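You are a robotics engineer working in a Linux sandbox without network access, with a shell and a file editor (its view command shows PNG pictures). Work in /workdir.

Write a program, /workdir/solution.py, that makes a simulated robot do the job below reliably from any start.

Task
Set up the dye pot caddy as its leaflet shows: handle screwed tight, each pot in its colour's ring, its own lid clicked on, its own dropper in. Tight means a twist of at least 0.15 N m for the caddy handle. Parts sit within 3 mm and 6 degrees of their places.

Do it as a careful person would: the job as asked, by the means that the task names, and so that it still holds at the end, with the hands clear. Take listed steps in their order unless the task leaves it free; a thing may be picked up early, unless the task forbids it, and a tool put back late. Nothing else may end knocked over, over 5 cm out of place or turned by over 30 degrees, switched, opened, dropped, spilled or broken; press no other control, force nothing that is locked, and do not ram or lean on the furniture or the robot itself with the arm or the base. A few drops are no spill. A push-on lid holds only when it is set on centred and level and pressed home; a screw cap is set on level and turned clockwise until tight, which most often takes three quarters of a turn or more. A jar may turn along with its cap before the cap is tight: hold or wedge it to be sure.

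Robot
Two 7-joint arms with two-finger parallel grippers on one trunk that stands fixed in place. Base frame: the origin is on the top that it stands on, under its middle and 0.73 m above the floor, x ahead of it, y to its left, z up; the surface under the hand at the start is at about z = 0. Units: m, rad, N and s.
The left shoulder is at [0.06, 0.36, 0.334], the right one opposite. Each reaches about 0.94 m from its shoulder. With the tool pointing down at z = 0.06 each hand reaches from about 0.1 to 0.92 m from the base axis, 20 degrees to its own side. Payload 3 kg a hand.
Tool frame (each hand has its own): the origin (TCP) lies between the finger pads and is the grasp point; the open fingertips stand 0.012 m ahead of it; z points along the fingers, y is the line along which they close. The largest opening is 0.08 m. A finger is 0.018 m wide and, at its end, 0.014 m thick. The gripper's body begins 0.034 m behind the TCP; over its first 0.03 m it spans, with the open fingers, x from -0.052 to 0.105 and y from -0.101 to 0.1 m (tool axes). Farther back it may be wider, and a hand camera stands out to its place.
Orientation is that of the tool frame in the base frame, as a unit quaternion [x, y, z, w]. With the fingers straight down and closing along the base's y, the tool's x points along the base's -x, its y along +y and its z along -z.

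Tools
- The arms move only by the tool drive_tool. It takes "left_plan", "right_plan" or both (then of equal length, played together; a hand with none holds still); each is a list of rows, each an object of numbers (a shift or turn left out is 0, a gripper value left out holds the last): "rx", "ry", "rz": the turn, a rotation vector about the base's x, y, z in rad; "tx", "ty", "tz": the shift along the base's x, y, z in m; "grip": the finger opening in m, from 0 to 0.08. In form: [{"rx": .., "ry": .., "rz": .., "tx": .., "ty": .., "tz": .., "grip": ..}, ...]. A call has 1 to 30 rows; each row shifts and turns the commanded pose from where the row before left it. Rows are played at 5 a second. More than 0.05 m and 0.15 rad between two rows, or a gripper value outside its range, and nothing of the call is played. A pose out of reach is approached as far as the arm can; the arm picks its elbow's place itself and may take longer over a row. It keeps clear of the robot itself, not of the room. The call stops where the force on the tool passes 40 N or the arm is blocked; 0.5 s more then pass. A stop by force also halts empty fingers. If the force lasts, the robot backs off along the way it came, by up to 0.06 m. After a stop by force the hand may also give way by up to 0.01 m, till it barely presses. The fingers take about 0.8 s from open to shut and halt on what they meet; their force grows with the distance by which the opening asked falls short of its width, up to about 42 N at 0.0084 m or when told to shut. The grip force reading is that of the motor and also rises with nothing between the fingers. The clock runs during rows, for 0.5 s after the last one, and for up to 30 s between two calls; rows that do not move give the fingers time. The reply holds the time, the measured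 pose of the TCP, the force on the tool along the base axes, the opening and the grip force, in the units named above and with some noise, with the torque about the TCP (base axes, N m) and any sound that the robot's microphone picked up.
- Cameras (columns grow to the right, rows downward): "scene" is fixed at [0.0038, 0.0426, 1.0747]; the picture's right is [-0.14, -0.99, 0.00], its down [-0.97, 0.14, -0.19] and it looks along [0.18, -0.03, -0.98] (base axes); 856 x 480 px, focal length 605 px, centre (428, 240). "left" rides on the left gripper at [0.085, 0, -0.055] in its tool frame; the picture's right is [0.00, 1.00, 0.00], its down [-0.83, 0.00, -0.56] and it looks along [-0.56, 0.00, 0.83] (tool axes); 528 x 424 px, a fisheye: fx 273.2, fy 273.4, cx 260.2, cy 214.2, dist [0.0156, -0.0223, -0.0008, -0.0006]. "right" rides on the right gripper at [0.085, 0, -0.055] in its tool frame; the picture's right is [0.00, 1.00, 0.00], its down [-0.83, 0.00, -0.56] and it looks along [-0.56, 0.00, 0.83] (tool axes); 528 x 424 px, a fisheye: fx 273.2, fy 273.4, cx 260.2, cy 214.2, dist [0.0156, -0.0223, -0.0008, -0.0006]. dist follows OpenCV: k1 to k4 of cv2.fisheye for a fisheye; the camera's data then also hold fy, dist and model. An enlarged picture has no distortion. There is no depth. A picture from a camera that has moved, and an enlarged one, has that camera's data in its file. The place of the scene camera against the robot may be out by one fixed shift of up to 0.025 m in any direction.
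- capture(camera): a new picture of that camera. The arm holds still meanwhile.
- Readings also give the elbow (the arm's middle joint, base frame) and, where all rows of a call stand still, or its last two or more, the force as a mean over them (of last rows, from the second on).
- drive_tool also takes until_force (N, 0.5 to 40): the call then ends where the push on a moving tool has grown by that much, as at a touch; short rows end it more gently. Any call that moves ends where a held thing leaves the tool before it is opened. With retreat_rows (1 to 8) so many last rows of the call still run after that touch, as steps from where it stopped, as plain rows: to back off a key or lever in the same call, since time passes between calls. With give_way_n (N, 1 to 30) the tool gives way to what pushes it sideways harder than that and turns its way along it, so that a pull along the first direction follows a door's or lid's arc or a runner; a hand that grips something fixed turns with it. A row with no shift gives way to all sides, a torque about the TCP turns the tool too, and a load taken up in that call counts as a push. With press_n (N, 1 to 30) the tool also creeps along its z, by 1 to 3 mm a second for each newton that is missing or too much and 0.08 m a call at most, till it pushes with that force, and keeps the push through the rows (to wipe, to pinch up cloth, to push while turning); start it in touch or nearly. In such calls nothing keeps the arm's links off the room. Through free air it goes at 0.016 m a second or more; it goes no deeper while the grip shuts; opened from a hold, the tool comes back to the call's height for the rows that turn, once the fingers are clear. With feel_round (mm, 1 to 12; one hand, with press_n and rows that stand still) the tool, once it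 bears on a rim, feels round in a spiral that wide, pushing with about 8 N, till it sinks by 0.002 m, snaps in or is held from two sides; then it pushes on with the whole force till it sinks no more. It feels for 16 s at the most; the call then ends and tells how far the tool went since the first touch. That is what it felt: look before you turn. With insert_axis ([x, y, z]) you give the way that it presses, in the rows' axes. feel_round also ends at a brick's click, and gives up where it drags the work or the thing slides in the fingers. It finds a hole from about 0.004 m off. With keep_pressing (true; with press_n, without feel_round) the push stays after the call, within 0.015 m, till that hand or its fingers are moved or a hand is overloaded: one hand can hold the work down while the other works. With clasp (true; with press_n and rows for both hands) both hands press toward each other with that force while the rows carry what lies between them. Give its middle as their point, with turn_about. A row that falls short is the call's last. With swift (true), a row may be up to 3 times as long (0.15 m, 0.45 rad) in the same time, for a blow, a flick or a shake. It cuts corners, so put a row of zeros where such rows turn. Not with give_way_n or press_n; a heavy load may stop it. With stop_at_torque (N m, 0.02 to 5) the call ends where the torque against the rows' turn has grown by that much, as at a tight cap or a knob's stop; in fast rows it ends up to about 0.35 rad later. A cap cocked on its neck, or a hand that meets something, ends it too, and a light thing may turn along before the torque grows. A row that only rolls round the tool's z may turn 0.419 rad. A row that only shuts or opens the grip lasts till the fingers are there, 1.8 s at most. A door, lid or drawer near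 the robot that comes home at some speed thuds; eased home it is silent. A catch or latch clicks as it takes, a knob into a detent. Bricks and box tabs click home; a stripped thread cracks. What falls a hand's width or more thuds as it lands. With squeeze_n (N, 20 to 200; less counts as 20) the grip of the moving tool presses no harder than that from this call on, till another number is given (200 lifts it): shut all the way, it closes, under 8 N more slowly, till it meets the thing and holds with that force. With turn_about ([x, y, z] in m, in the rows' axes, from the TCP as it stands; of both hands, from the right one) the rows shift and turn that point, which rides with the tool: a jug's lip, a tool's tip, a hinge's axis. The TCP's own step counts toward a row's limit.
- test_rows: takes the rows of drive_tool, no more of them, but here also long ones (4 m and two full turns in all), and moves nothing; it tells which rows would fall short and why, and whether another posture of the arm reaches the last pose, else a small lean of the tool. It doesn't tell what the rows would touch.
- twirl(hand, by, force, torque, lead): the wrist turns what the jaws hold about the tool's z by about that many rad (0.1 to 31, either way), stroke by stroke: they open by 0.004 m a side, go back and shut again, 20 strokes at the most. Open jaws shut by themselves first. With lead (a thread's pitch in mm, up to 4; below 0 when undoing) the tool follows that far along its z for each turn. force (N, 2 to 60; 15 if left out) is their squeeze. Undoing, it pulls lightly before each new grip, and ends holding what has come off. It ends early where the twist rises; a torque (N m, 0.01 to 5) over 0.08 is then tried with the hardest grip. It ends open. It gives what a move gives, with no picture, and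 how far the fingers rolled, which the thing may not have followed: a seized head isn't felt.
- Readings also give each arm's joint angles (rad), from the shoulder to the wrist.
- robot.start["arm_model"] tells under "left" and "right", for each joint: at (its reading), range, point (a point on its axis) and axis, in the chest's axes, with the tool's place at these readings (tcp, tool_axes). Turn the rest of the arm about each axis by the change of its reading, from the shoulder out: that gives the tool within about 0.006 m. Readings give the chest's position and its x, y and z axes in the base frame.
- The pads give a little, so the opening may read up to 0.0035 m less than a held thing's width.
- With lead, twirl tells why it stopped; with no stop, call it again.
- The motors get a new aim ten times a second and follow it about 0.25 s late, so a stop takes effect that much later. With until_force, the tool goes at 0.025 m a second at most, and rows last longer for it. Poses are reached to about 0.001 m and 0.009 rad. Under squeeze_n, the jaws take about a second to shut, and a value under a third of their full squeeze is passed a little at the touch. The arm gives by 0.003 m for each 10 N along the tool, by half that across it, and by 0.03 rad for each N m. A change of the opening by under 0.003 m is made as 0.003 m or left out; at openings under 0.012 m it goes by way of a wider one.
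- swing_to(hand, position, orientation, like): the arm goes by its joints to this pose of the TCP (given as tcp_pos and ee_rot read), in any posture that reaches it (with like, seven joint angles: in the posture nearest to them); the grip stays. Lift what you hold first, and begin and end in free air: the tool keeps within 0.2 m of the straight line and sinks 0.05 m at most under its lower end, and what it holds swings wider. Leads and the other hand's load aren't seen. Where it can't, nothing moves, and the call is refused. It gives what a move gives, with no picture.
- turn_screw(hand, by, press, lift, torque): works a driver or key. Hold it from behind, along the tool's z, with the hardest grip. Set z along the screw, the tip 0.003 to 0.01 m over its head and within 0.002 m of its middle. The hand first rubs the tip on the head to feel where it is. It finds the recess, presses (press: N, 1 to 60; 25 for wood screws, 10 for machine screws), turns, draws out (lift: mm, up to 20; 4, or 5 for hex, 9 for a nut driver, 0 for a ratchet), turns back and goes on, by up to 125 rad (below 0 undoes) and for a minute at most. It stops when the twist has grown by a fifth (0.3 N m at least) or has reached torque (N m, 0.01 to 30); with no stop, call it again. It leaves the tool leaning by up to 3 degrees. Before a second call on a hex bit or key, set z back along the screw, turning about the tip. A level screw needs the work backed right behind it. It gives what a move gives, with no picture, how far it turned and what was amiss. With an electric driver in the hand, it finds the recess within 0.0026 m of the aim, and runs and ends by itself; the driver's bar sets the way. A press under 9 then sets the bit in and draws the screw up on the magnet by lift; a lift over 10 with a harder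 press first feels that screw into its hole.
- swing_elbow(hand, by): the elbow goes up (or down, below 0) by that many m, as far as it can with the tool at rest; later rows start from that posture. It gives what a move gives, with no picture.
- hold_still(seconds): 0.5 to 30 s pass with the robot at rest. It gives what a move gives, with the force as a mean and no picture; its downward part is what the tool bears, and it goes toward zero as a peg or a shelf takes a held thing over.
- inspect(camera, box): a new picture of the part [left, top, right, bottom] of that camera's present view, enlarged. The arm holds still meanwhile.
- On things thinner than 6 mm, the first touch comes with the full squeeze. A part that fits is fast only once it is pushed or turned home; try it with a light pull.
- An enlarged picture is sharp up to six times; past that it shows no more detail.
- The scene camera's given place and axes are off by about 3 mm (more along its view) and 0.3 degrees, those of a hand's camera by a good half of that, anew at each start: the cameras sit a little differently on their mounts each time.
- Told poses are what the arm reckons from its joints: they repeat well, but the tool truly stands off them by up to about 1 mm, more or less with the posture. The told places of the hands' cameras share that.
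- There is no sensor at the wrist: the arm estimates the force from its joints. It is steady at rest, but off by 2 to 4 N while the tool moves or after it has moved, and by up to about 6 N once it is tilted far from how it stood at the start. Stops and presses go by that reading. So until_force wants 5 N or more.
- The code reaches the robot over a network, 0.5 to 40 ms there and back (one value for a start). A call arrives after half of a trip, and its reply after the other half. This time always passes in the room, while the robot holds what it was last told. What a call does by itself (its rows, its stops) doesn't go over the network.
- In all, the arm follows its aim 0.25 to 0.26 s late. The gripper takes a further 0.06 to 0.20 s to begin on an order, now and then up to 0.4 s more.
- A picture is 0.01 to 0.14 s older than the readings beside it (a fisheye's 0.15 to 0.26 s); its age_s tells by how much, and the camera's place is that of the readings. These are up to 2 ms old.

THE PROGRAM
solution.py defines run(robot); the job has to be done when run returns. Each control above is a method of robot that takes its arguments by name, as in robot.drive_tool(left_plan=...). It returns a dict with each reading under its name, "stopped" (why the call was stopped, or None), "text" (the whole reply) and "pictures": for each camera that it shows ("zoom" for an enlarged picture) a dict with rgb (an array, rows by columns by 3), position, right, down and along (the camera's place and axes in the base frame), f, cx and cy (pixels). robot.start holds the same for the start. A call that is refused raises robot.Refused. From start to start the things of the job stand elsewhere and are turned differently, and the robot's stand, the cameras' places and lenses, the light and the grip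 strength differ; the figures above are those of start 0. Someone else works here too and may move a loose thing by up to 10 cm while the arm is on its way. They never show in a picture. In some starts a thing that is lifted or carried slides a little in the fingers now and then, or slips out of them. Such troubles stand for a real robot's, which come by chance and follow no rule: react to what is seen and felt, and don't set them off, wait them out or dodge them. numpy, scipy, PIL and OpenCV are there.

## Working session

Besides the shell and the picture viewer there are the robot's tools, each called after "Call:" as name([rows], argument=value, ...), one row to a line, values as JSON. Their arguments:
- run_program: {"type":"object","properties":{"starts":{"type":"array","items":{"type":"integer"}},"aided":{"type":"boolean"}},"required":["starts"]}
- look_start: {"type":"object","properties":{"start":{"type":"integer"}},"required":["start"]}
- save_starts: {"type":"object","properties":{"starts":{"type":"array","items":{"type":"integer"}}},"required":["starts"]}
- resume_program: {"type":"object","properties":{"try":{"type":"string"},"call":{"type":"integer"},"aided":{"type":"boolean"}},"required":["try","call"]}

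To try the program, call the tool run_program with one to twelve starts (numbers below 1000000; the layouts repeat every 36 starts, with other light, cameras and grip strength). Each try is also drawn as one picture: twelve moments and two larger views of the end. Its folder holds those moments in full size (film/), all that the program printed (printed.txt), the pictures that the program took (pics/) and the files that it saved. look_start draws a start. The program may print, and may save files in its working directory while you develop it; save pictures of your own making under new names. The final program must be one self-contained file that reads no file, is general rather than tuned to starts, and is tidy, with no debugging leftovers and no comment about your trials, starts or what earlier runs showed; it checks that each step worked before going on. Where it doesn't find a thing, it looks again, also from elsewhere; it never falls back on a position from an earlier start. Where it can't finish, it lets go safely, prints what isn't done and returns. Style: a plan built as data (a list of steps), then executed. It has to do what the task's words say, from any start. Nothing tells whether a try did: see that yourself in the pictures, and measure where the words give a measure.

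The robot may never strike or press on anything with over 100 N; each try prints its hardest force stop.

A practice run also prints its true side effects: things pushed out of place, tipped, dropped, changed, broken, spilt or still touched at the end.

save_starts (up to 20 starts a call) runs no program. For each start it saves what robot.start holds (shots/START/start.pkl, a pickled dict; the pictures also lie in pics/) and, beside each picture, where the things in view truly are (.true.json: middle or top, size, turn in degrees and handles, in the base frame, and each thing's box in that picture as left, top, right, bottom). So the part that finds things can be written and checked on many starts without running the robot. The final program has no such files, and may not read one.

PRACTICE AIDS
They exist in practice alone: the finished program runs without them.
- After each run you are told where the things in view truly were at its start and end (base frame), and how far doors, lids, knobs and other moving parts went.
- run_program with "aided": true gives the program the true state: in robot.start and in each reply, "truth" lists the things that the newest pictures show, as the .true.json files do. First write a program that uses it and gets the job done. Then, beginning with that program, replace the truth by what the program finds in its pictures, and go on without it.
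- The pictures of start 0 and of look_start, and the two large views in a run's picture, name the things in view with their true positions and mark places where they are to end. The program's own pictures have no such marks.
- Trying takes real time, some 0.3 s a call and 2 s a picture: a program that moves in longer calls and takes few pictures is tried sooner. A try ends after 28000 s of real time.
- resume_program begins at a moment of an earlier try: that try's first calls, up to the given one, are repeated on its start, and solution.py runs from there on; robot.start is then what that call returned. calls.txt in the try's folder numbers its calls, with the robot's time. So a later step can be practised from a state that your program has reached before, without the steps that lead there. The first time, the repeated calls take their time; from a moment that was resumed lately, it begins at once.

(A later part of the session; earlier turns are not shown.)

```bash
cd /workdir; cat dev/parts/40_world.py dev/parts/50_body.py
```

```text
# -------------------------------------------------------------------------- what stands on the table

def solid(centre, top, half=(0., 0.), radius=0., yaw=0., taper=0.):
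    """A rounded box that stands on the table; with taper it narrows upward like a tent."""
    return [centre[0], centre[1], np.cos(yaw), np.sin(yaw), *half, radius, top, taper]


def distance_to(solids, points):
    """The distance from each point to the nearest solid, below 0 inside one."""
    x, y, cos, sin, half_u, half_v, radius, top, taper = np.array(solids, np.float32).T
    points = np.asarray(points, np.float32)
    dx, dy, z = points[..., :1] - x, points[..., 1:2] - y, points[..., 2:]
    u = (np.abs(dx * cos + dy * sin) - half_u + taper * z) / np.hypot(1, taper)
    v = np.abs(dy * cos - dx * sin) - half_v
    side = np.hypot(np.maximum(u, 0), np.maximum(v, 0)) + np.minimum(np.maximum(u, v), 0) - radius
    over = z - top
    return (np.hypot(np.maximum(side, 0), np.maximum(over, 0)) + np.minimum(np.maximum(side, over), 0)).min(-1)


def corners_of(one, margin):
    x, y, cos, sin, half_u, half_v, radius, top, taper = one
    rim = ROUND[1::3]
    flats = [(np.sign(rim) * [half_u - taper * z, half_v] + rim * (radius + margin), z) for z in (0, top + margin)]
    return np.concatenate([np.c_[flat @ [[cos, sin], [-sin, cos]] + [x, y], np.full(len(rim), z)] for flat, z in flats])


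def solid_of(part, pose):
    ends = placed(pose, [[0, 0, 0], [0, 0, part.spec.height]])
    radius = part.spec.radius if part.kind != 'handle' or lies(pose) else .019
    top = ends[:, 2].max() + radius * np.sin(lean_of(pose))
    return solid(ends.mean(0), top, (length((ends[1] - ends[0])[:2]) / 2, 0), radius, heading(ends[1] - ends[0]))


def tent(front, half):
    depth = LEAFLET_TOP * np.tan(LEAFLET_LEAN)
    return solid(placed(front, [depth, 0, 0]), LEAFLET_TOP, (depth, half), .003, heading(front[:, 0]),
                 np.tan(LEAFLET_LEAN))


def strange_pixels(picture, known, colours):
    """The pixels of these colours that none of the known solids accounts for."""
    strange = np.uint8(np.max([picture.maps[colour] for colour in colours], 0) > .5)
    for one in known:
        corners = corners_of(one, .008)
        if picture.shows(np.r_[corners, [corners.mean(0)]]).any():
            picture.paint(strange, corners, 0)
    return cv2.morphologyEx(strange, cv2.MORPH_OPEN, np.ones((3, 3)))


def taken_up(pictures, known, palettes, points):
    """For each set of colours: which points lie on strange pixels in nearly all pictures that show them."""
    votes, views = np.zeros((len(palettes), *points.shape[:-1])), 0
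    for picture in pictures:
        shown, pixels = picture.shows(points), picture.project(points).reshape(len(points), -1, 2)
        views += shown
        for vote, colours in zip(votes, palettes):
            strange = cv2.dilate(strange_pixels(picture, known, colours), np.ones((7, 7)))
            vote += shown * picture.sample(strange, pixels).reshape(shown.shape)
    return (votes > .7 * views) & (votes > 0)


class World:
    """Where the parts, the caddy, the leaflet and all other things are."""

    def __init__(self):
        self.handle = Part('handle', 'wood')
        self.parts = [self.handle] + [Part(kind, colour) for kind in ('pot', 'lid', 'dropper') for colour in COLOURS]
        self.caddy = self.leaflet = self.block = None
        self.others = [solid((.4, 0), .15, (.4, 1.2)), solid((.65, 0), .28, (.22, 1.2))]    # till they are seen

    def part(self, kind, colour):
        return next(part for part in self.parts if (part.kind, part.colour) == (kind, colour))

    def caddy_model(self, colours=COLOURS):
        return [(colour, stack(part.kind for part in self.parts if part.home and part.colour == colour),
                 pose_of([*RINGS[colour], 0])) for colour in colours]

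    def place_of(self, part):
        """The pose of a part when it is home."""
        return self.caddy @ pose_of([*RINGS.get(part.colour, (0, 0)), part.spec.seat])

    def known(self, but=()):
        solids = [solid_of(part, self.place_of(part) if part.home else part.pose) for part in self.parts
                  if part not in but and (part.home or part.pose is not None)]
        if self.caddy is not None:
            solids.append(solid(self.caddy[:, 3], BOARD_TOP, (BOARD_HALF, BOARD_HALF), yaw=heading(self.caddy[:, 0])))
        if self.leaflet is not None:
            solids.append(tent(self.leaflet, LEAFLET_HALF))
        return solids

    def solids(self, but=()):
        wall = None if self.leaflet is None else solid((self.leaflet[0, 3] + LEAFLET_TO_WALL + .5, 0), 2., (.5, 2.))
        return self.known(but) + self.others + ROBOT_STAND + [one for one in (self.block, wall) if one]

    def read(self, pictures, held=None):
        """Find everything anew in pictures of the whole table."""
        def best(found, earlier):
            weight, pose = max(found, key=lambda one: one[0], default=(0, None))
            return pose if weight > .15 else earlier

        def open_to_parts(pose):
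            point = pose[:3, 3] * [1, 1, 0]
            return -.1 < point[0] < .8 and abs(point[1]) < .7 and distance_to(closed, point) > 0

        self.leaflet = best(search(pictures, LEAFLET, np.eye(4), lambda pose: pose[0, 0] > .7), self.leaflet)
        closed = ROBOT_STAND[:1] + ([] if self.leaflet is None else [tent(self.leaflet, LEAFLET_HALF)])
        self.caddy = best(search(pictures, self.caddy_model(), np.eye(4), open_to_parts), self.caddy)
        if self.caddy is None or self.leaflet is None:
            raise Trouble('the caddy or its leaflet is not in sight')
        loose = [part for part in self.parts if not part.home and part is not held]
        for part in loose:
            part.pose = None
        closed = self.known()
        found = [(weight * likely, pose, part) for part in loose for rest, likely in part.rests()
                 for weight, pose in search(pictures, part.model, rest, open_to_parts)]
        for weight, pose, part in sorted(found, key=lambda one: -one[0]):
            middle = placed(pose, UP * (part.spec.profile[0][1] + part.spec.height) / 2)
            if weight > .15 and part.pose is None and distance_to(self.known(), middle) > .004:
                part.pose = pose
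        waiting = [part.pose[:2, 3] for part in loose if part.kind == 'dropper' and part.pose is not None and not part.lying]
        if len(waiting) == len(COLOURS):
            centre, sides, angle = cv2.minAreaRect(np.float32(waiting))
            self.block = solid(centre, BLOCK_TOP, np.array(sides) / 2 + BLOCK_RIM, yaw=angle * DEG)
        self.others = self.leaflets_beside(pictures)
        self.others += self.clutter(pictures)

    def leaflets_beside(self, pictures):
        """Tents for the leaflets of other jobs, which stand in one row with ours."""
        tents = []
        for side in (1, -1):
            across, height = np.meshgrid(side * np.arange(LEAFLET_HALF + .06, .9, .01), np.arange(.03, .22, .01))
            points = self.leaflet[:3, 3] + np.stack([height * np.tan(LEAFLET_LEAN), across, height], -1)
            drawn = np.flatnonzero(taken_up(pictures, self.known(), [COLOURS], points)[0].sum(0) > 1)
            edge = across[0, drawn[0] if len(drawn) else -1]
            tents.append(tent(pose_of(self.leaflet[:3, 3] + [0, edge + side * .35, 0]), .4))
        return tents

    def clutter(self, pictures):
        """Boxes round all other coloured things."""
        step, known, boxes = .01, self.known() + self.others, []
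        grid = np.stack(np.meshgrid(np.arange(0, .7, step), np.arange(-.8, .8, step), np.arange(.015, .13, step),
                                    indexing='ij'), -1)
        for taken in taken_up(pictures, known, [(colour,) for colour in COLOURS + ('other',)], grid):
            tops = (taken * grid[..., 2]).max(-1)
            for level in (.01, .05, .09):
                count, labels = cv2.connectedComponents(np.uint8(tops > level))
                for cells in (labels == label for label in range(1, count)):
                    if taken[cells].sum() > 3:
                        centre, sides, angle = cv2.minAreaRect(np.float32(grid[..., 0, :2][cells]))
                        top = min(tops[cells].max(), level + .04) + step / 2
                        boxes.append(solid(centre, top, np.array(sides) / 2, step / 4, angle * DEG))
        return boxes


# -------------------------------------------------------------------------------- the robot's body

# The right arm; the left one is its mirror image at the same joint readings.
SHOULDER, UPPER_ARM, FOREARM, TO_TCP = np.array([[.06, -.36, .334], [.0825, 0, .316], [-.0825, 0, .384],
                                                 [-.088, 0, .207]])
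CHAIN = ((SHOULDER, 2), (0, 1), (0, 2), (UPPER_ARM, 1), (FOREARM, 2), (0, 1), (TO_TCP, 2))    # offset, axis
LOWEST = np.array([-2.80, -1.66, -2.80, .75, -2.20, -.40, -3.58])
HIGHEST = np.array([2.80, 1.66, 2.80, 2.99, 2.20, 2.20, 2.01])
EASY = np.array([.3, .1, 0., 2.2, 0., .8, -.8])
HIGH = np.array([0., -.3, 0., 2., 0., 1.44, 0.])
PARKED = np.array([0., -.35, -1.1, 1.8, -.3, 1.45, 0.])
FINGERS_DOWN = np.diag([-1., 1., -1.])
CAMERA = np.array([.085, 0, -.055])


def beads(a, b, count, radius):
    return np.c_[np.linspace(a, b, count), np.full(count, radius)]


# Balls (x, y, z, radius) that cover the links, each in the frame of its joint.
ARM_BALLS = {
    1: beads((0, -.07, 0), (0, .07, 0), 3, .07),
    2: beads((0, 0, .08), (.03, 0, .26), 4, .075),
    3: np.r_[beads((0, -.06, 0), (0, .06, 0), 2, .075), beads((-.0825, 0, .08), (-.0825, 0, .3), 4, .072)],
    4: beads((0, -.055, 0), (0, .055, 0), 3, .068),
    5: beads((-.088, 0, -.035), (-.088, 0, .085), 5, .053),
}
HAND_BALLS = np.r_[
    beads((0, -.082, -.054), (0, .082, -.054), 11, .021), beads((0, -.072, -.080), (0, .072, -.080), 7, .033),
    beads((.011, -.094, -.043), (.011, .094, -.043), 2, .01), beads((-.011, -.094, -.043), (-.011, .094, -.043), 2, .01),
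    beads((0, -.07, -.125), (0, .07, -.125), 3, .035), beads((-.038, 0, -.066), (-.038, 0, -.078), 2, .018),
    beads((.05, 0, -.085), (.07, 0, -.08), 2, .012), [(.09, 0, -.074, .024)]]
FINGER_BALLS = np.array([(0, .007, .003, .0105), (0, .011, -.012, .012), (0, .018, -.026, .013)])
ROBOT_STAND = [solid((0, 0), .07, radius=.055), solid((-.031, 0), .115, (.099, .028), .01)] + [
    one for y in (.36, -.36) for one in (solid((.022, y), .14, (.03, .04), .07, np.pi / 2, .2),
                                         solid((.06, y), .34, radius=.066))]
MAST_BALLS = beads((-.01, 0, .1), (-.17, 0, .85), 20, .045)


def mirrored(hand, poses):
    signs = np.array([1, 1 if hand == 'right' else -1, 1, 1])
    return poses * signs * signs[:, None]


def link_poses(hand, joints):
    """The frames of the seven joints, the last of them the tool's, for a batch of postures."""
    pose, poses = np.eye(4), []
    for angles, (offset, axis) in zip(np.atleast_2d(joints).T, CHAIN):
        step = np.tile(pose_of(offset), (len(angles), 1, 1))
        step[:, :3, :3] = (about_y if axis == 1 else about_z)(angles)
        pose = pose @ step
        poses.append(pose)
    return mirrored(hand, np.array(poses))


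def within_limits(joints):
    return ((joints > LOWEST) & (joints < HIGHEST)).all(-1)


def strain(joints):
    """How awkward postures are: far from the easy one, or near the end of a joint's range."""
    room = np.minimum(joints - LOWEST, HIGHEST - joints)
    return ((joints - EASY) ** 2 @ [.1, .15, .2, .1, .2, .1, .02]) + (ramp(room, .3, 0) ** 2).sum(-1) * .6


def postures(hand, tool):
    """All postures that put the tool at a pose, one for each step of the last joint."""
    tool = mirrored(hand, tool)
    q7 = np.arange(LOWEST[6], HIGHEST[6], .03)
    flange = tool[:3, :3] @ about_z(-q7)
    to_wrist = tool[:3, 3] - flange @ TO_TCP - SHOULDER
    upper, fore, found = length(UPPER_ARM), length(FOREARM), []
    with np.errstate(invalid='ignore'):
        q4 = (np.arctan2(UPPER_ARM[0], UPPER_ARM[2]) - np.arctan2(FOREARM[0], FOREARM[2])
              + np.arccos((length(to_wrist) ** 2 - upper ** 2 - fore ** 2) / (2 * upper * fore)))
        in_forearm, in_flange = about_y(-q4) @ UPPER_ARM + FOREARM, np.einsum('nji,nj->ni', flange, to_wrist)
        swing = np.arccos(in_forearm[:, 2] / np.hypot(in_flange[:, 0], in_flange[:, 2]))
        for wrist, side in itertools.product((1, -1), repeat=2):
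            q6 = (np.arctan2(-in_flange[:, 0], in_flange[:, 2]) + wrist * swing + 2) % (2 * np.pi) - 2
            turned = np.einsum('nij,nj->ni', about_y(q6), in_flange)
            q5 = np.arctan2(turned[:, 1], -turned[:, 0])
            arm = flange @ about_y(-q6) @ about_z(-q5) @ about_y(-q4)
            found.append(np.c_[np.arctan2(side * arm[:, 1, 2], side * arm[:, 0, 2]), side * np.arccos(arm[:, 2, 2]),
                               np.arctan2(side * arm[:, 2, 1], -side * arm[:, 2, 0]), q4, q5, q6, q7])
        found = np.concatenate(found)
        return found[within_limits(found)]


def follow(hand, joints, tools):
    """The postures reached by moving the tool to nearby poses with the least joint motion, and which are good."""
    tools = mirrored(hand, tools)
    for _ in range(5):
        frames = link_poses('right', joints)
        turn = Rotation.from_matrix(tools[..., :3, :3] @ frames[6, :, :3, :3].swapaxes(1, 2)).as_rotvec()
        miss = np.c_[tools[..., :3, 3] - frames[6, :, :3, 3], .3 * turn]
        axes = np.array([frame[:, :3, axis] for frame, (_, axis) in zip(frames, CHAIN)])
        slopes = np.concatenate([np.cross(axes, frames[6, :, :3, 3] - frames[..., :3, 3]), .3 * axes], -1).swapaxes(0, 1)
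        joints = joints + (slopes @ np.linalg.solve(slopes.swapaxes(1, 2) @ slopes + 1e-4 * np.eye(6), miss[..., None]))[..., 0]
    return joints, (length(miss) < .001) & within_limits(joints)


def moved_balls(frames, balls):
    centres = balls[:, :3] @ frames[:, :3, :3].swapaxes(1, 2) + frames[:, None, :3, 3]
    return np.concatenate([centres, np.broadcast_to(balls[:, 3:], centres[..., :1].shape)], -1)


def finger_balls(gap):
    one = FINGER_BALLS + [0, gap / 2, 0, 0]
    return np.r_[one, one * [1, -1, 1, 1]]


def load_balls(part, in_hand):
    spec = part.spec
    heights = np.linspace(.01, spec.height - .01, 1 + int(spec.height / .014))
    radii = [max(spec.radius_at(height + np.array([-.01, 0, .01]))) for height in heights]
    return np.c_[placed(in_hand, np.outer(heights, UP)), radii]


def apart(ones, others):
    """The least distance between two sets of balls."""
    between = ones[..., :, None, :].astype(np.float32) - (others * [1, 1, 1, -1])[..., None, :, :].astype(np.float32)
    return (length(between[..., :3]) - between[..., 3]).min((-1, -2))


class Room:
    """The free room round one arm, while the other one stands still."""

    def __init__(self, hand, solids, other_joints, gap, load=np.zeros((0, 4))):
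        self.hand, self.solids = hand, solids
        self.tips = np.r_[finger_balls(gap), load]
        other = link_poses(HANDS[1 - HANDS.index(hand)], other_joints)
        self.fixed = np.concatenate([MAST_BALLS] + [moved_balls(other[k], balls)[0] for k, balls in ARM_BALLS.items()]
                                    + [moved_balls(other[6], np.array([(0, 0, -.06, .13)]))[0]])

    def of_hand(self, tools):
        balls = moved_balls(tools, np.r_[self.tips, HAND_BALLS])
        over_table = (balls[..., 2] - balls[..., 3])[:, 2 * len(FINGER_BALLS):].min(1)
        return np.minimum((distance_to(self.solids, balls[..., :3]) - balls[..., 3]).min(1), over_table)

    def of_arm(self, joints):
        frames = link_poses(self.hand, joints)
        links = [moved_balls(frames[k], balls) for k, balls in ARM_BALLS.items()]
        near, far = np.concatenate(links[:2], 1), np.concatenate(links[2:], 1)
        end = np.concatenate(links[3:] + [moved_balls(frames[6], np.r_[HAND_BALLS[::2], HAND_BALLS[-1:], self.tips])], 1)
        return np.min([self.of_hand(frames[6]), apart(end, near), apart(np.concatenate([near, far, end], 1), self.fixed),
                       (np.minimum(distance_to(self.solids, far[..., :3]), far[..., 2]) - far[..., 3]).min(1)], 0)
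```

```bash
cd /workdir; cat dev/parts/60_motion.py dev/parts/80_plan.py
```

```text
# ---------------------------------------------------------------------------------- planning moves

@dataclass
class Grasp:
    """A way to hold a part as it rests."""
    tools: np.ndarray       # tool poses that hold it alike, at different angles round its axis
    opening: float
    width: float
    penalty: float


@dataclass
class Stance:
    """A way to bring the tool to a part or a place: it swings to a look-out and goes straight on from there."""
    hand: str
    path: np.ndarray        # tool poses from the look-out to the contact
    joints: np.ndarray      # posture at the look-out
    cost: float
    grasp: Grasp = None


def tool_pose(point, yaw, tilt):
    """Fingers down, then tilted (above 0 the camera rises) and turned."""
    return pose_of(point, about_z(yaw) @ FINGERS_DOWN @ about_y(tilt))


def kept_above(tool, level, opening):
    """The tool drawn back till its open fingertips clear a level."""
    lowest = tool[2, 3] - np.abs(tool[2, :3]) @ [.009, opening / 2 + .01, .012]
    back = UP if abs(tool[2, 1]) < .01 else tool[:3, 2] / tool[2, 2]
    return shifted(tool, back * max(level + .0015 - lowest, 0))


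def grasps(part):
    """The ways to hold a part, the best first: from above if it stands, across its axis if it lies."""
    spec, pose, found = part.spec, part.pose, []
    if not part.lying:
        point, ledge = placed(pose, UP * spec.grip), pose[2, 3] + spec.ledge
        for tilt in TILTS:
            tools = [kept_above(tool_pose(point, yaw, tilt), ledge, spec.opening) for yaw in YAWS]
            found.append(Grasp(np.array(tools), spec.opening, spec.width, 2.5 * abs(tilt)))
        return found
    for height, side, tilt in itertools.product((spec.grip, *spec.lying_grips), (1, -1), LYING_TILTS):
        width, axis = spec.width + 2 * (spec.radius_at(height) - spec.radius_at(spec.grip)), pose[:3, 2] * [1, 1, 0]
        level = tool_pose(placed(pose, UP * height), heading(side * axis), tilt)
        tools = [kept_above(pose_of(level[:3, 3], turn_by(axis * roll) @ level[:3, :3]), 0, width + .018)
                 for roll in ROLLS]
        tools = [tool for tool in tools if length(tool[:3, 3] - level[:3, 3]) < .0075]
        if tools and apart(HAND_BALLS, load_balls(part, np.linalg.inv(level) @ pose)) > .002:
            found.append(Grasp(np.array(tools), width + .018, width, 1.5 * (LYING_TILTS[0] - side * tilt)))
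    return sorted(found, key=lambda grasp: grasp.penalty)


def path_to(contact, way, aside=0.):
    """Poses from a look-out to the contact; aside takes the look-out away from its camera's side."""
    away = np.cross(contact[:3, 1], UP) * aside
    return np.array([shifted(contact, way * share + away * out)
                     for share, out in ((1, 1), (1, 0), (.55, 0), (.25, 0), (0, 0))])


def placing_paths(part, in_hand, place):
    """Paths that set a held part on a place, with a look-out from which the part hides nothing of it."""
    contact = place @ np.linalg.inv(in_hand)
    eye, rise = placed(contact, CAMERA) - place[:3, 3], max(LOOK_OUT - contact[2, 3], .06)
    out, (radius, low) = length(eye[:2]), part.spec.profile[0]
    drop = eye[2] + rise - (part.spec.entry - part.spec.seat)
    aside = np.clip(out + RING_RADIUS - drop * (out - radius - .006) / max(eye[2] - low, .01), 0, .07)
    spins = [pose_of(place[:3, 3], about_z(yaw)) @ pose_of(-place[:3, 3]) for yaw in YAWS]
    return [np.array([path_to(spin @ contact, UP * rise, out) for spin in spins[:1 if lies(place) else None]])
            for out in (aside, 0.)]


def stances(room, room_to_arrive, paths):
    """The feasible ways to follow one of these paths, the best first."""
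    hand = room.hand
    paths = paths[room.of_hand(paths[:, -1]) > TIGHT] if len(paths) else paths
    options = []
    for number, path in enumerate(paths):
        found = postures(hand, path[-1])
        found = found[np.argsort(strain(found))]
        for _ in range(3):
            if len(found):
                options.append((number, found[0]))
                found = found[length(found - found[0]) > .7]
    if not options:
        return []
    paths, joints = paths[[number for number, _ in options]], np.array([posture for _, posture in options])
    good, clear, worst = np.ones(len(joints), bool), 1., 0.
    for tools in paths.swapaxes(0, 1)[::-1]:
        joints, reached = follow(hand, joints, tools)
        good, clear, worst = good & reached, np.minimum(clear, room.of_arm(joints)), np.maximum(worst, strain(joints))
    good &= (clear > TIGHT) & (room_to_arrive.of_arm(joints) > .012)
    costs = worst + 2 * ramp(clear, .025, TIGHT) ** 2
    return [Stance(hand, paths[k], joints[k], costs[k]) for k in np.argsort(costs) if good[k]]


def swing_is_clear(room, a, b, margin):
    """Whether the arm can go evenly by its joints from a to b, within the bounds that a swing has."""
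    coarse = np.linspace(a, b, 9)
    tools = link_poses(room.hand, coarse)[6]
    points, line = tools[:, :3, 3], tools[-1, :3, 3] - tools[0, :3, 3]
    along = np.clip((points - points[0]) @ line / (line @ line + 1e-9), 0, 1)
    if (length(points - points[0] - along[:, None] * line).max() > .16
            or points[:, 2].min() < points[[0, -1], 2].min() - .035
            or tools[:, 2, 2].max() > tools[[0, -1], 2, 2].max() + .3):
        return False
    way = length(np.diff(points, axis=0)).sum() + .12 * np.abs(b - a)[4:].sum()
    return all(room.of_arm(joints).min() > margin for joints in (coarse, np.linspace(a, b, 2 + int(way / .015))))


def waypoints(room, ends, margin, count):
    """Clear postures to go by: over both ends, round them, and at random between and above them."""
    found, raised, random = [], ends, np.random.default_rng(count)
    for _ in range(3):
        raised, reached = follow(room.hand, raised, link_poses(room.hand, raised)[6] + pose_of(UP * .06) - np.eye(4))
        found += list(raised[reached])
    between = ends[0] + np.clip(random.uniform(-.3, 1.3, (3 * count, 1)), 0, 1) * (ends[1] - ends[0])
    high = np.c_[between[:, 0] + between[:, 2], np.tile(HIGH[1:6], (3 * count, 1)), between[:, 6]]
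    more = between + random.random((3 * count, 1)) ** 2 * (high - between) + random.normal(0, .2, (3 * count, 7))
    more = more[within_limits(more)]
    return np.array(found + list(more[room.of_arm(more) > margin + .01][:count])).reshape(-1, 7)


def route(room, start, goal):
    """Postures to swing through from start to goal, clear of everything."""
    ends = np.array([start, goal])
    for margin, count in ((.025, 40), (.015, 110)):
        margin = min(margin, room.of_arm(ends).min() - .003)
        nodes = np.r_[ends, waypoints(room, ends, margin, count)]
        costs = length((nodes[:, None] - nodes) * [1, 1, 1, 1, .5, .5, .3]) + .4
        np.fill_diagonal(costs, 0)
        queue, ways = [(0., 0., 0, 0)], {}
        while queue:
            _, cost, node, before = heapq.heappop(queue)
            if node not in ways and (node == 0 or swing_is_clear(room, nodes[before], nodes[node], margin)):
                ways[node] = ways[before] + [node] if node else []
                if node == 1:
                    return nodes[ways[1]]
                for after in set(range(len(nodes))) - set(ways):
                    total = cost + costs[node, after]
                    heapq.heappush(queue, (total + costs[after, 1], total, after, node))
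    raise Blocked('there is no clear way for the arm')


# ------------------------------------------------------------------------------ the robot's controls

class Arms:
    """The robot's calls, and the readings that they last gave."""

    def __init__(self, robot):
        self.robot, self.now, self.heard, self.cameras = robot, robot.start, [], {}

    def call(self, name, **arguments):
        try:
            reply = getattr(self.robot, name)(**arguments)
        except self.robot.Refused as refusal:
            raise Blocked(f'{name} was refused: {refusal}') from None
        if 'left_tcp_pos' in reply:
            self.now = reply
        if reply.get('heard'):
            self.heard.append(str(reply['heard']))
        return reply

    def tool(self, hand):
        return pose_of(self.now[hand + '_tcp_pos'], Rotation.from_quat(self.now[hand + '_ee_rot']).as_matrix())

    def joints(self, hand):
        return np.array(self.now[hand + '_joint angles'])

    def gap(self, hand):
        return self.now[hand + '_finger_gap']

    def push(self, hand):
        """How hard the tool presses down."""
        return self.now[hand + '_force'][2]

    def rows_to(self, hand, goal, step=.03):
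        tool = self.tool(hand)
        move = np.r_[goal[:3, 3] - tool[:3, 3], turn_between(tool, goal)]
        count = int(min(27, 1 + max(length(move[:3]) / step, length(move[3:]) / .08)))
        return [dict(zip(('tx', 'ty', 'tz', 'rx', 'ry', 'rz'), map(float, move / count)))] * count

    def drive(self, hand, rows, **options):
        """Play rows; tells why they were stopped, if they were."""
        return self.call('drive_tool', **{hand + '_plan': rows}, **options)['stopped']

    def miss(self, hand, goal):
        """How far the tool is from a pose, a turn counted at the end of a held part."""
        tool = self.tool(hand)
        return max(length(goal[:3, 3] - tool[:3, 3]), .06 * length(turn_between(tool, goal)))

    def glide(self, hand, goal, within=.003):
        """Move the tool straight to a pose through free air."""
        for _ in range(3):
            if self.miss(hand, goal) < within:
                return
            stopped = self.drive(hand, self.rows_to(hand, goal) + [{}] * 3)
            if stopped:
                raise Trouble(stopped)
        if self.miss(hand, goal) > .003:
            raise Blocked('the arm falls short')

    def feel(self, hand, goal, force):
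        """Move the tool slowly toward a pose till it meets something."""
        return self.drive(hand, self.rows_to(hand, goal, .004) + [{}] * 2, until_force=force)

    def press(self, hand, force, **options):
        return self.drive(hand, [{}] * 6, press_n=force, insert_axis=[0, 0, -1], **options)

    def ease(self, hand):
        """Take the load off a tool that presses down."""
        if self.push(hand) > 5:
            self.drive(hand, [{'tz': .0003 * (self.push(hand) - 2)}, {}, {}])

    def grip(self, hand, gap, **options):
        if abs(self.gap(hand) - gap) > .003:
            self.drive(hand, [{'grip': gap}, {}], **options)

    def swing(self, hand, joints):
        goal = link_poses(hand, joints)[6, 0]
        stopped = self.call('swing_to', hand=hand, position=goal[:3, 3].tolist(), like=joints.tolist(),
                            orientation=Rotation.from_matrix(goal[:3, :3]).as_quat().tolist())['stopped']
        if stopped:
            raise Trouble(stopped)

    def picture(self, hand, of=None):
        """A new picture: the whole view, or enlarged round some points. The first one calibrates the camera."""
        if of is None:
            self.call('hold_still', seconds=.5)
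            data = self.call('capture', camera=hand)['pictures'][hand]
        else:
            data = self.call('inspect', camera=hand, box=self.box_round(hand, of))['pictures']['zoom']
        tool, gap = self.tool(hand), self.gap(hand)
        if hand not in self.cameras:
            white = white_of(data['rgb'])
            first = Picture(data, white, tool, gap)
            self.cameras[hand] = first, white, eye_error_of([first])
        _, white, eye_error = self.cameras[hand]
        return Picture(data, white, tool, gap, eye_error)

    def box_round(self, hand, points):
        first = self.cameras[hand][0]
        pixels = first.project(placed(first.tool @ np.linalg.inv(self.tool(hand)), points))
        half = np.clip(np.ptp(pixels, axis=0).max() / 2 + 15, 60, 190)
        middle = np.clip((pixels.min(0) + pixels.max(0)) / 2, half, first.size - half)
        return [int(edge) for edge in (*middle - half, *middle + half)]


# ---------------------------------------------------------------------------------------- the plan

@dataclass(eq=False)
class Step:
    words: str
    action: object
    part: Part
    needs: list         # the steps that have to be done first
    done: bool = False


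def plan_for(job):
    """The leaflet's steps, in its order."""
    handle = job.world.handle
    plan = [Step('stand the handle on its stud', job.fit_part, handle, [])]
    plan.append(Step('screw the handle tight', job.tighten, handle, plan[:]))
    for kind, words in (('pot', 'set the {} in its ring'), ('lid', 'click the {} on'), ('dropper', 'put the {} in')):
        for colour in COLOURS:
            part = job.world.part(kind, colour)
            plan.append(Step(words.format(part), job.fit_part, part, [one for one in plan if one.part.colour == colour]))
    return plan


def execute(job, step):
    for attempt in range(ATTEMPTS):
        try:
            if attempt:
                job.recover()
            step.action(step.part)
            return True
        except Trouble as trouble:
            print(f'{step.words}: {trouble}')
    return False


def run(robot):
    job = Job(robot)
    plan = plan_for(job)
    job.raise_hands()
    job.survey()
    for step in plan:
        step.done = all(need.done for need in step.needs) and execute(job, step)
    job.finish()
    for step in plan:
        if not step.done:
            print('NOT DONE:', step.words)
    if all(step.done for step in plan):
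        print('The caddy is set up.')
```

```bash
cd /workdir; cat dev/parts/70_job.py
```

```text
# ----------------------------------------------------------------------------------------- the job

def circles_of(model, pose):
    return np.concatenate([placed(pose @ offset, surface(profile)[2][:, ::6]).reshape(-1, 3) for _, profile, offset in model])


class Job:
    """The skills that the steps of the plan are made of."""

    def __init__(self, robot):
        self.arms, self.world = Arms(robot), World()
        self.hand = HANDS[0]                # the hand at work; the other one is parked
        self.held = self.grasp = None       # the part in that hand, and how it is held
        self.in_hand = None                 # its pose in the tool's frame
        self.failed = []                    # postures that the robot would not go on from
        self.fresh = False                  # nothing has been touched since the last survey

    # Getting about

    def room(self, hand, gap, but=(), load=None, parked=True):
        other = PARKED if parked else self.arms.joints(HANDS[1 - HANDS.index(hand)])
        return Room(hand, self.world.solids(but), other, gap, *([load_balls(*load)] if load else []))

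    def travel(self, hand, goal):
        """Swing an arm to a posture, round everything that is known."""
        for _ in range(6):
            if np.abs(self.arms.joints(hand) - goal).max() < (.1 if goal is PARKED else .02):
                return
            load = (self.held, self.in_hand) if self.held and hand == self.hand else None
            room = self.room(hand, self.arms.gap(hand), load=load, parked=False)
            for joints in route(room, self.arms.joints(hand), goal):
                self.arms.swing(hand, joints)
                self.check_hold()
                if np.abs(self.arms.joints(hand) - joints).max() > .2:
                    break
            else:
                return
        raise Blocked('the arm does not take the posture asked for')

    def use(self, hand):
        self.travel(HANDS[1 - HANDS.index(hand)], PARKED)
        self.hand = hand

    def take_stance(self, options):
        """Go to the look-out of the best stance that the robot can carry through."""
        def cost(stance):
            return stance.cost + .1 * length((stance.joints - self.arms.joints(stance.hand)) * [1, 1, 1, 1, 1, 1, .5])

        for stance in sorted(options, key=cost):
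            if any(hand == stance.hand and length(joints - stance.joints) < .5 for hand, joints in self.failed):
                continue
            try:
                self.use(stance.hand)
                if stance.grasp:
                    self.arms.grip(self.hand, stance.grasp.opening)
                self.travel(self.hand, stance.joints)
                self.check_path(stance.path)
                return stance
            except Blocked:
                self.failed.append((stance.hand, stance.joints))
        raise Blocked('no posture of the arms reaches it')

    def check_path(self, path):
        tool = self.arms.tool(self.hand)
        shifts = np.diff(np.r_[[tool[:3, 3]], path[:, :3, 3]], axis=0)
        rows = [dict(zip(('tx', 'ty', 'tz'), map(float, shift))) for shift in shifts]
        if self.arms.call('test_rows', **{self.hand + '_plan': rows}).get(self.hand + ' hand would fall short'):
            raise Blocked('the arm would fall short')

    def check_hold(self):
        if self.held and self.arms.gap(self.hand) < self.grasp.width / 2:
            part, self.held = self.held, None
            raise Trouble(f'the {part} slipped out of the fingers')

    def glide(self, goal, within=.003):
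        try:
            self.arms.glide(self.hand, goal, within)
        finally:
            self.check_hold()

    # Looking

    def raise_hands(self):
        """From wherever they start, bring the open hands up over everything."""
        for hand in HANDS:
            tool = self.arms.tool(hand)
            self.arms.glide(hand, shifted(tool, UP * max(.38 - tool[2, 3], 0)), .01)
            self.arms.glide(hand, shifted(self.arms.tool(hand), [min(.5 - tool[0, 3], 0), 0, 0]), .01)

    def survey(self, views=VIEWS):
        """Look over the whole table with both hands and find everything."""
        pictures = []
        for hand in sorted(HANDS, key=lambda hand: hand != self.hand):
            self.use(hand)
            self.arms.grip(hand, .08)
            room = self.room(hand, .08)
            for point, yaw, tilt in views:
                found = postures(hand, mirrored(hand, tool_pose(point, yaw * DEG, tilt * DEG)))
                found = found[room.of_arm(found) > .03] if len(found) else found
                if len(found):
                    self.travel(hand, found[np.argmin(strain(found))])
                    pictures.append(self.arms.picture(hand))
        self.world.read(pictures)
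        self.fresh = True

    def check_surroundings(self):
        """Make sure that nothing has been put under the hand since the last survey."""
        if self.fresh:
            return
        picture, known = self.arms.picture(self.hand), self.world.solids()
        colours = [colour for colour in COLOURS if not self.held or colour != self.held.colour]
        rows, columns = np.nonzero(strange_pixels(picture, [one for one in known if one[7] < 1], colours))
        points = picture.on_level(np.c_[columns, rows], .03)
        if (length((points - picture.tool[:3, 3])[:, :2]) < .15).sum() > 250:
            raise Trouble('something has been moved')

    def look_at(self, part):
        """Measure a loose part from close by."""
        pose = part.pose
        picture = self.arms.picture(self.hand, circles_of(part.model, pose))
        lean = .03 if part.kind == 'dropper' else 0
        spread = [.006, .006, .0003, lean, lean, .1 if part.lying else 0]
        guesses = [pose]
        if part.lying:
            middle = placed(pose, UP * (part.spec.profile[0][1] + part.spec.height) / 2) * [1, 1, 0]
            guesses.append(pose_of(2 * middle, about_z(np.pi)) @ pose)
        fits = [fit([picture], part.model, guess, spread, CLOSE_REACHES) for guess in guesses]
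        scores = [agreement(picture, part.model, pose, .0012) for pose in fits]
        if max(scores) < .4:
            raise Trouble(f'the {part} is not where it was')
        part.pose = fits[np.argmax(scores)]
        return length(part.pose[:3, 3] - pose[:3, 3])

    def look_in_hand(self, picture):
        """Measure how the held part sits between the fingers; it may have slid or swung there."""
        part, tool = self.held, picture.tool
        best = 0, None
        for freedom, reaches in ((1, CLOSE_REACHES[1:]), (6, CLOSE_REACHES)):
            ways = np.kron(np.eye(2), tool[:3, :3]) * [.001, .0003, .001, .004, .012, 0] * [freedom, 1, freedom, 1, freedom, 1]
            pose = fit([picture], part.model, tool @ self.in_hand, ways, reaches, tool[:3, 3])
            score = agreement(picture, part.model, pose, .0005) - .1 * (freedom > 1)
            best = max(best, (score, pose), key=lambda one: one[0])
        if best[0] > .4:
            self.in_hand = np.linalg.inv(tool) @ best[1]

    def look_at_place(self, part):
        """Measure the place where the held part is to go, and the part itself in the same picture."""
        world, held = self.world, self.arms.tool(self.hand) @ self.in_hand
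        model = world.caddy_model(COLOURS if part.kind == 'handle' else [part.colour])
        picture = self.arms.picture(self.hand, np.r_[circles_of(model, world.caddy), circles_of(part.model, held)[:27]])
        if part.kind != 'handle':
            self.look_in_hand(picture)
        spread = [.006, .006, .0003, 0, 0, .05 if part.kind == 'handle' else 0]
        caddy = fit([picture], model, world.caddy, spread, CLOSE_REACHES)
        if agreement(picture, model, caddy, .001) < .4:
            raise Trouble('the caddy is not where it was')
        world.caddy, place = caddy, None
        place = world.place_of(part)
        below = [one for one in world.parts if one.home and one.colour == part.colour]
        if below:
            top = fit([picture], below[-1].model, world.place_of(below[-1]), [.001, .001, .0003, 0, 0, 0], (.002, .001))
            place[:2, 3] = top[:2, 3]
        return place

    # Choosing how

    def picking(self, part, hand, grasp):
        paths = []
        for tool in grasp.tools:
            if abs(tool[2, 1]) < .01:
                paths.append(path_to(tool, UP * APPROACH))
            if tool[2, 2] > -.99 and (part.kind != 'dropper' or part.lying):
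                paths.append(path_to(tool, -APPROACH * tool[:3, 2]))
        paths, solids = np.array(paths), self.world.solids([part])
        if part.kind != 'dropper':
            balls = load_balls(part, part.pose)
            ways = paths[:, :-1, None, :3, 3] - paths[:, -1:, None, :3, 3]
            paths = paths[(distance_to(solids, balls[:, :3] + ways) - balls[:, 3]).min((1, 2))
                          > min((distance_to(solids, balls[:, :3]) - balls[:, 3]).min() - .001, TIGHT)]
        return stances(self.room(hand, grasp.opening, [part]), self.room(hand, grasp.opening), paths)

    def placing(self, part, hand, grasp, in_hand, place):
        below = [one for one in self.world.parts if one.home and one.colour == part.colour]
        rooms = self.room(hand, grasp.opening, [part] + below), self.room(hand, grasp.width, [part], (part, in_hand))
        with_view, without = placing_paths(part, in_hand, place)
        return stances(*rooms, with_view) or [replace(one, cost=one.cost + 1) for one in stances(*rooms, without)]

    def onward(self, part, poses, places, steepest):
        """The first few of these poses on the table from which a part could go on to one of the places."""
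        before, found, solids = part.pose, [], self.world.solids([part])
        for part.pose in poses:
            balls = load_balls(part, part.pose)
            if ((distance_to(solids, balls[:, :3]) - balls[:, 3]).min() > .02
                    and self.ways_to(part, places, steepest, enough=1)):
                found.append(part.pose)
                if len(found) == 4:
                    break
        part.pose = before
        return found

    def free_spots(self, part, avoid=None):
        """Places on the table to stand a part on for a while, the roomiest first."""
        points = np.array([(x, y, .01) for x in np.arange(.16, .56, .02) for y in np.arange(-.46, .47, .02)])
        points = points if avoid is None else points[length(points - avoid) > .2]
        room = distance_to(self.world.solids([part]), points)
        spots = []
        for point in points[np.argsort(.15 * length((points - [.38, 0, 0]) * [1, .4, 0]) - np.minimum(room, .13))]:
            if len(spots) < 12 and all(length(point[:2] - spot[:2, 3]) > .07 for spot in spots):
                spots.append(pose_of(point * [1, 1, 0]))
        return self.onward(part, spots, [self.world.place_of(part)], part.spec.steepest)

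    def ways_to(self, part, places, steepest=np.pi, enough=np.inf):
        """Stances for taking a part so that it can then be set on one of these places."""
        found = []
        for grasp, hand in itertools.product(grasps(part), HANDS):
            if len(found) >= enough or grasp.penalty > min([one.cost for one in found], default=np.inf):
                break
            if (np.linalg.inv(grasp.tools[0]) @ part.pose)[2, 2] > -np.cos(steepest):
                continue
            picks = self.picking(part, hand, grasp)
            if part.lying:
                picks = [pick for pick in picks if np.allclose(pick.path[-1], picks[0].path[-1])]
            ends = (self.placing(part, hand, grasp, np.linalg.inv(picks[0].path[-1]) @ part.pose, place)
                    for place in places if picks)
            for end in itertools.islice(filter(None, ends), 1):
                extra = grasp.penalty + end[0].cost + .3 * (hand != self.hand)
                found += [replace(pick, cost=pick.cost + extra, grasp=grasp) for pick in picks]
        return found

    def next_move(self, part):
        """The part to take next on this part's way home, the stances for it, and the places it may then go to."""
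        home = [self.world.place_of(part)]
        options = self.ways_to(part, home, part.spec.steepest)
        if options:
            return part, options, home
        spots = self.free_spots(part) if part.kind != 'dropper' else []
        options = self.ways_to(part, spots, 70 * DEG)
        if options:
            return part, options, spots
        middle = placed(part.pose, UP * part.spec.height / 2) * [1, 1, 0]
        if part.lying:
            turned = [spot @ pose_of(0, about_z(yaw)) @ shifted(part.pose, -middle) for spot in spots for yaw in YAWS[::6]]
            places = self.onward(part, turned, spots, 70 * DEG)
            options = self.ways_to(part, places)
            if options:
                return part, options, places
        others = [one for one in self.world.parts
                  if one.kind in ('pot', 'lid') and one is not part and not one.home and one.pose is not None]
        others = [one for one in others if length(one.pose[:3, 3] - middle) < .18]
        for other in sorted(others, key=lambda one: length(one.pose[:3, 3] - middle) - one.spec.height):
            spots = self.free_spots(other, middle)
            options = self.ways_to(other, spots, 70 * DEG)
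            if options:
                return other, options, spots
        raise Blocked(f'the {part} cannot be taken so that it fits its place')

    # Handling

    def take(self, part, options):
        """Pick a part up. Gives False, with empty hands, if it lies otherwise than was thought."""
        arms, before = self.arms, part.pose
        stance = self.take_stance(options)
        self.check_surroundings()
        if self.look_at(part) > .015:
            return False
        moved, point = part.pose @ np.linalg.inv(before), stance.path[-1, :3, 3]
        path = pose_of(placed(moved, point), about_z(heading(moved[:, 0]))) @ pose_of(-point) @ stance.path
        self.fresh = False
        self.glide(path[2], .001)
        for _ in range(2):
            if arms.miss(self.hand, path[-1]) > .003:
                arms.feel(self.hand, path[-1], 9)
        if arms.miss(self.hand, path[-1]) > .003:
            raise Trouble(f'the fingers met something on the way to the {part}')
        self.glide(path[-1], .001)
        in_hand = np.linalg.inv(arms.tool(self.hand)) @ part.pose
        arms.grip(self.hand, 0, squeeze_n=part.spec.squeeze)
        if abs(arms.gap(self.hand) - stance.grasp.width) > .004:
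            arms.grip(self.hand, stance.grasp.opening)
            raise Trouble(f'the fingers did not close on the {part}')
        in_hand[1, 3] -= placed(in_hand, UP * np.linalg.inv(in_hand)[2, 3])[1]
        self.held, self.grasp, self.in_hand, part.pose = part, stance.grasp, in_hand, None
        self.glide(path[0])
        self.look_in_hand(arms.picture(self.hand, circles_of(part.model, arms.tool(self.hand) @ in_hand)))
        return True

    def tool_for(self, place):
        """The tool's pose, turned no more than needed, that sets the held part on a place."""
        now = self.arms.tool(self.hand) @ self.in_hand
        across = np.cross(now[:3, 2], place[:3, 2])
        turn = turn_by(across / np.sinc(np.arctan2(length(across), now[:3, 2] @ place[:3, 2]) / np.pi))
        return pose_of(place[:3, 3], turn @ now[:3, :3]) @ np.linalg.inv(self.in_hand)

    def height_over(self, place):
        return (self.arms.tool(self.hand) @ self.in_hand)[2, 3] - place[2, 3]

    def lower(self, place, entry):
        """Bring the held part over a place, then down by feel."""
        goal = self.tool_for(place)
        self.glide(shifted(goal, UP * self.height_over(place)), .01)
        self.glide(shifted(goal, UP * (entry + .008)), .0008)
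        self.arms.feel(self.hand, shifted(goal, UP * -.005), 7)
        self.check_hold()

    def let_go(self):
        """Open the fingers and rise off the part."""
        self.held = None
        self.arms.ease(self.hand)
        tool = self.arms.tool(self.hand)
        self.arms.grip(self.hand, self.grasp.opening)
        self.glide(shifted(tool, APPROACH * (UP if tool[2, 2] < -np.cos(42 * DEG) and abs(tool[2, 1]) < .1 else -tool[:3, 2])))

    def put_down(self, places):
        """Set the held part on one of these places on the table."""
        part = self.held
        for place in places:
            options = self.placing(part, self.hand, self.grasp, self.in_hand, place)
            if options:
                self.take_stance(options)
                self.check_surroundings()
                self.look_in_hand(self.arms.picture(self.hand, circles_of(part.model, self.arms.tool(self.hand) @ self.in_hand)))
                self.lower(place, .004)
                if self.height_over(place) > .004:
                    self.arms.feel(self.hand, shifted(self.tool_for(place), UP * -.005), 9)
                part.pose = place
                return self.let_go()
        raise Blocked(f'there is no room to put the {part} down')

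    def fetch(self, part):
        """Get a part into a hand that can bring it home, by way of free spots where that is needed."""
        for _ in range(7):
            if part.pose is None:
                raise Trouble(f'the {part} is not in sight')
            taken, options, places = self.next_move(part)
            if self.take(taken, options):
                if np.allclose(places[0], self.world.place_of(part)):
                    return
                self.put_down(places)
        raise Blocked(f'the {part} cannot be taken so that it fits its place')

    def seat(self, part, place):
        """Push the held part home and tell whether it is."""
        arms = self.arms

        def home():
            self.check_hold()
            return any('snap' in sound for sound in arms.heard) if part.kind == 'lid' else self.height_over(place) < .0035

        arms.heard.clear()
        self.lower(place, part.spec.entry - part.spec.seat)
        pushes = [(18, {}), (27, {})] if part.kind == 'lid' else [(7, {})]
        for force, options in pushes + [(pushes[0][0], {'feel_round': 5})]:
            if not home():
                arms.press(self.hand, force, **options)
        return home()

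    # The steps

    def fit_part(self, part):
        if self.held is not part:
            self.fetch(part)
        for _ in range(2):
            self.take_stance(self.placing(part, self.hand, self.grasp, self.in_hand, self.world.place_of(part)))
            self.check_surroundings()
            place = self.look_at_place(part)
            self.fresh = False
            if self.seat(part, place):
                part.home = True
                return self.let_go()
            self.glide(shifted(self.tool_for(place), UP * (part.spec.entry - part.spec.seat + .06)))
        raise Trouble(f'the {part} does not go home')

    def tighten(self, handle):
        arms, world = self.arms, self.world
        handle.pose = world.place_of(handle)
        grasp = grasps(handle)[0]
        stance = self.take_stance([replace(one, cost=one.cost + .3 * (hand != self.hand), grasp=grasp)
                                   for hand in HANDS for one in self.picking(handle, hand, grasp)])
        model = world.caddy_model()
        picture = arms.picture(self.hand, circles_of(model, world.caddy))
        world.caddy = fit([picture], model, world.caddy, [.006, .006, .0003, 0, 0, .05], CLOSE_REACHES)
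        if agreement(picture, model, world.caddy, .001) < .4:
            raise Trouble('the caddy is not where it was')
        knob = placed(world.place_of(handle), UP * (handle.spec.grip - .003))
        self.glide(pose_of(knob + UP * .04, stance.path[-1, :3, :3]), .001)
        arms.feel(self.hand, pose_of(knob, stance.path[-1, :3, :3]), 9)
        room, sign, turned, tight = self.room(self.hand, .05, [handle]), 1 if self.hand == 'right' else -1, 0., 0
        arms.grip(self.hand, .05)
        while tight < 2:
            if turned > 40:
                raise Trouble('the handle turns and turns without getting tight')
            if not tight:
                self.roll(self.free_turn(room, -sign), .4)
            self.glide(tool_pose(knob, heading(arms.tool(self.hand)[:, 1]) - np.pi / 2, 0), .001)
            arms.grip(self.hand, 0, squeeze_n=handle.spec.squeeze)
            if abs(arms.gap(self.hand) - handle.spec.width) > .004:
                raise Trouble('the fingers did not close on the handle')
            arms.press(self.hand, 12)
            before = arms.joints(self.hand)
            stopped = self.roll(-min(self.free_turn(room, sign), 1. if tight else 4.5), .06 if tight else .25,
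                                press_n=12, stop_at_torque=.3)
            turned += abs(arms.joints(self.hand) - before)[6]
            tight = tight + 1 if stopped and 'torque' in stopped else 0
            arms.ease(self.hand)
            arms.grip(self.hand, .05)
        self.glide(shifted(arms.tool(self.hand), UP * .08))

    def free_turn(self, room, sign):
        """How far the last joint can turn one way."""
        turns = np.arange(.1, 5, .1)
        joints = self.arms.joints(self.hand) + np.outer(turns * sign, np.eye(7)[6])
        free = (room.of_arm(joints) > .008) & (joints[:, 6] > LOWEST[6] + .3) & (joints[:, 6] < HIGHEST[6] - .3)
        return .1 * np.cumprod(free).sum()

    def roll(self, angle, step, **options):
        count = int(min(28, 1 + abs(angle) / step))
        return self.arms.drive(self.hand, [{'rz': float(angle / count)}] * count + [{}], **options)

    def recover(self):
        """After trouble: rise, put down what is held, and look at everything again."""
        tool = self.arms.tool(self.hand)
        if not self.held:
            self.arms.grip(self.hand, max(self.arms.gap(self.hand), .04))
        self.glide(shifted(tool, UP * np.clip(LOOK_OUT - tool[2, 3], 0, .08)), .01)
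        if self.held:
            self.fresh = True
            self.put_down(self.free_spots(self.held))
        self.survey()

    def finish(self):
        for hand in sorted(HANDS, key=lambda hand: hand != self.hand):
            self.travel(hand, PARKED)
```

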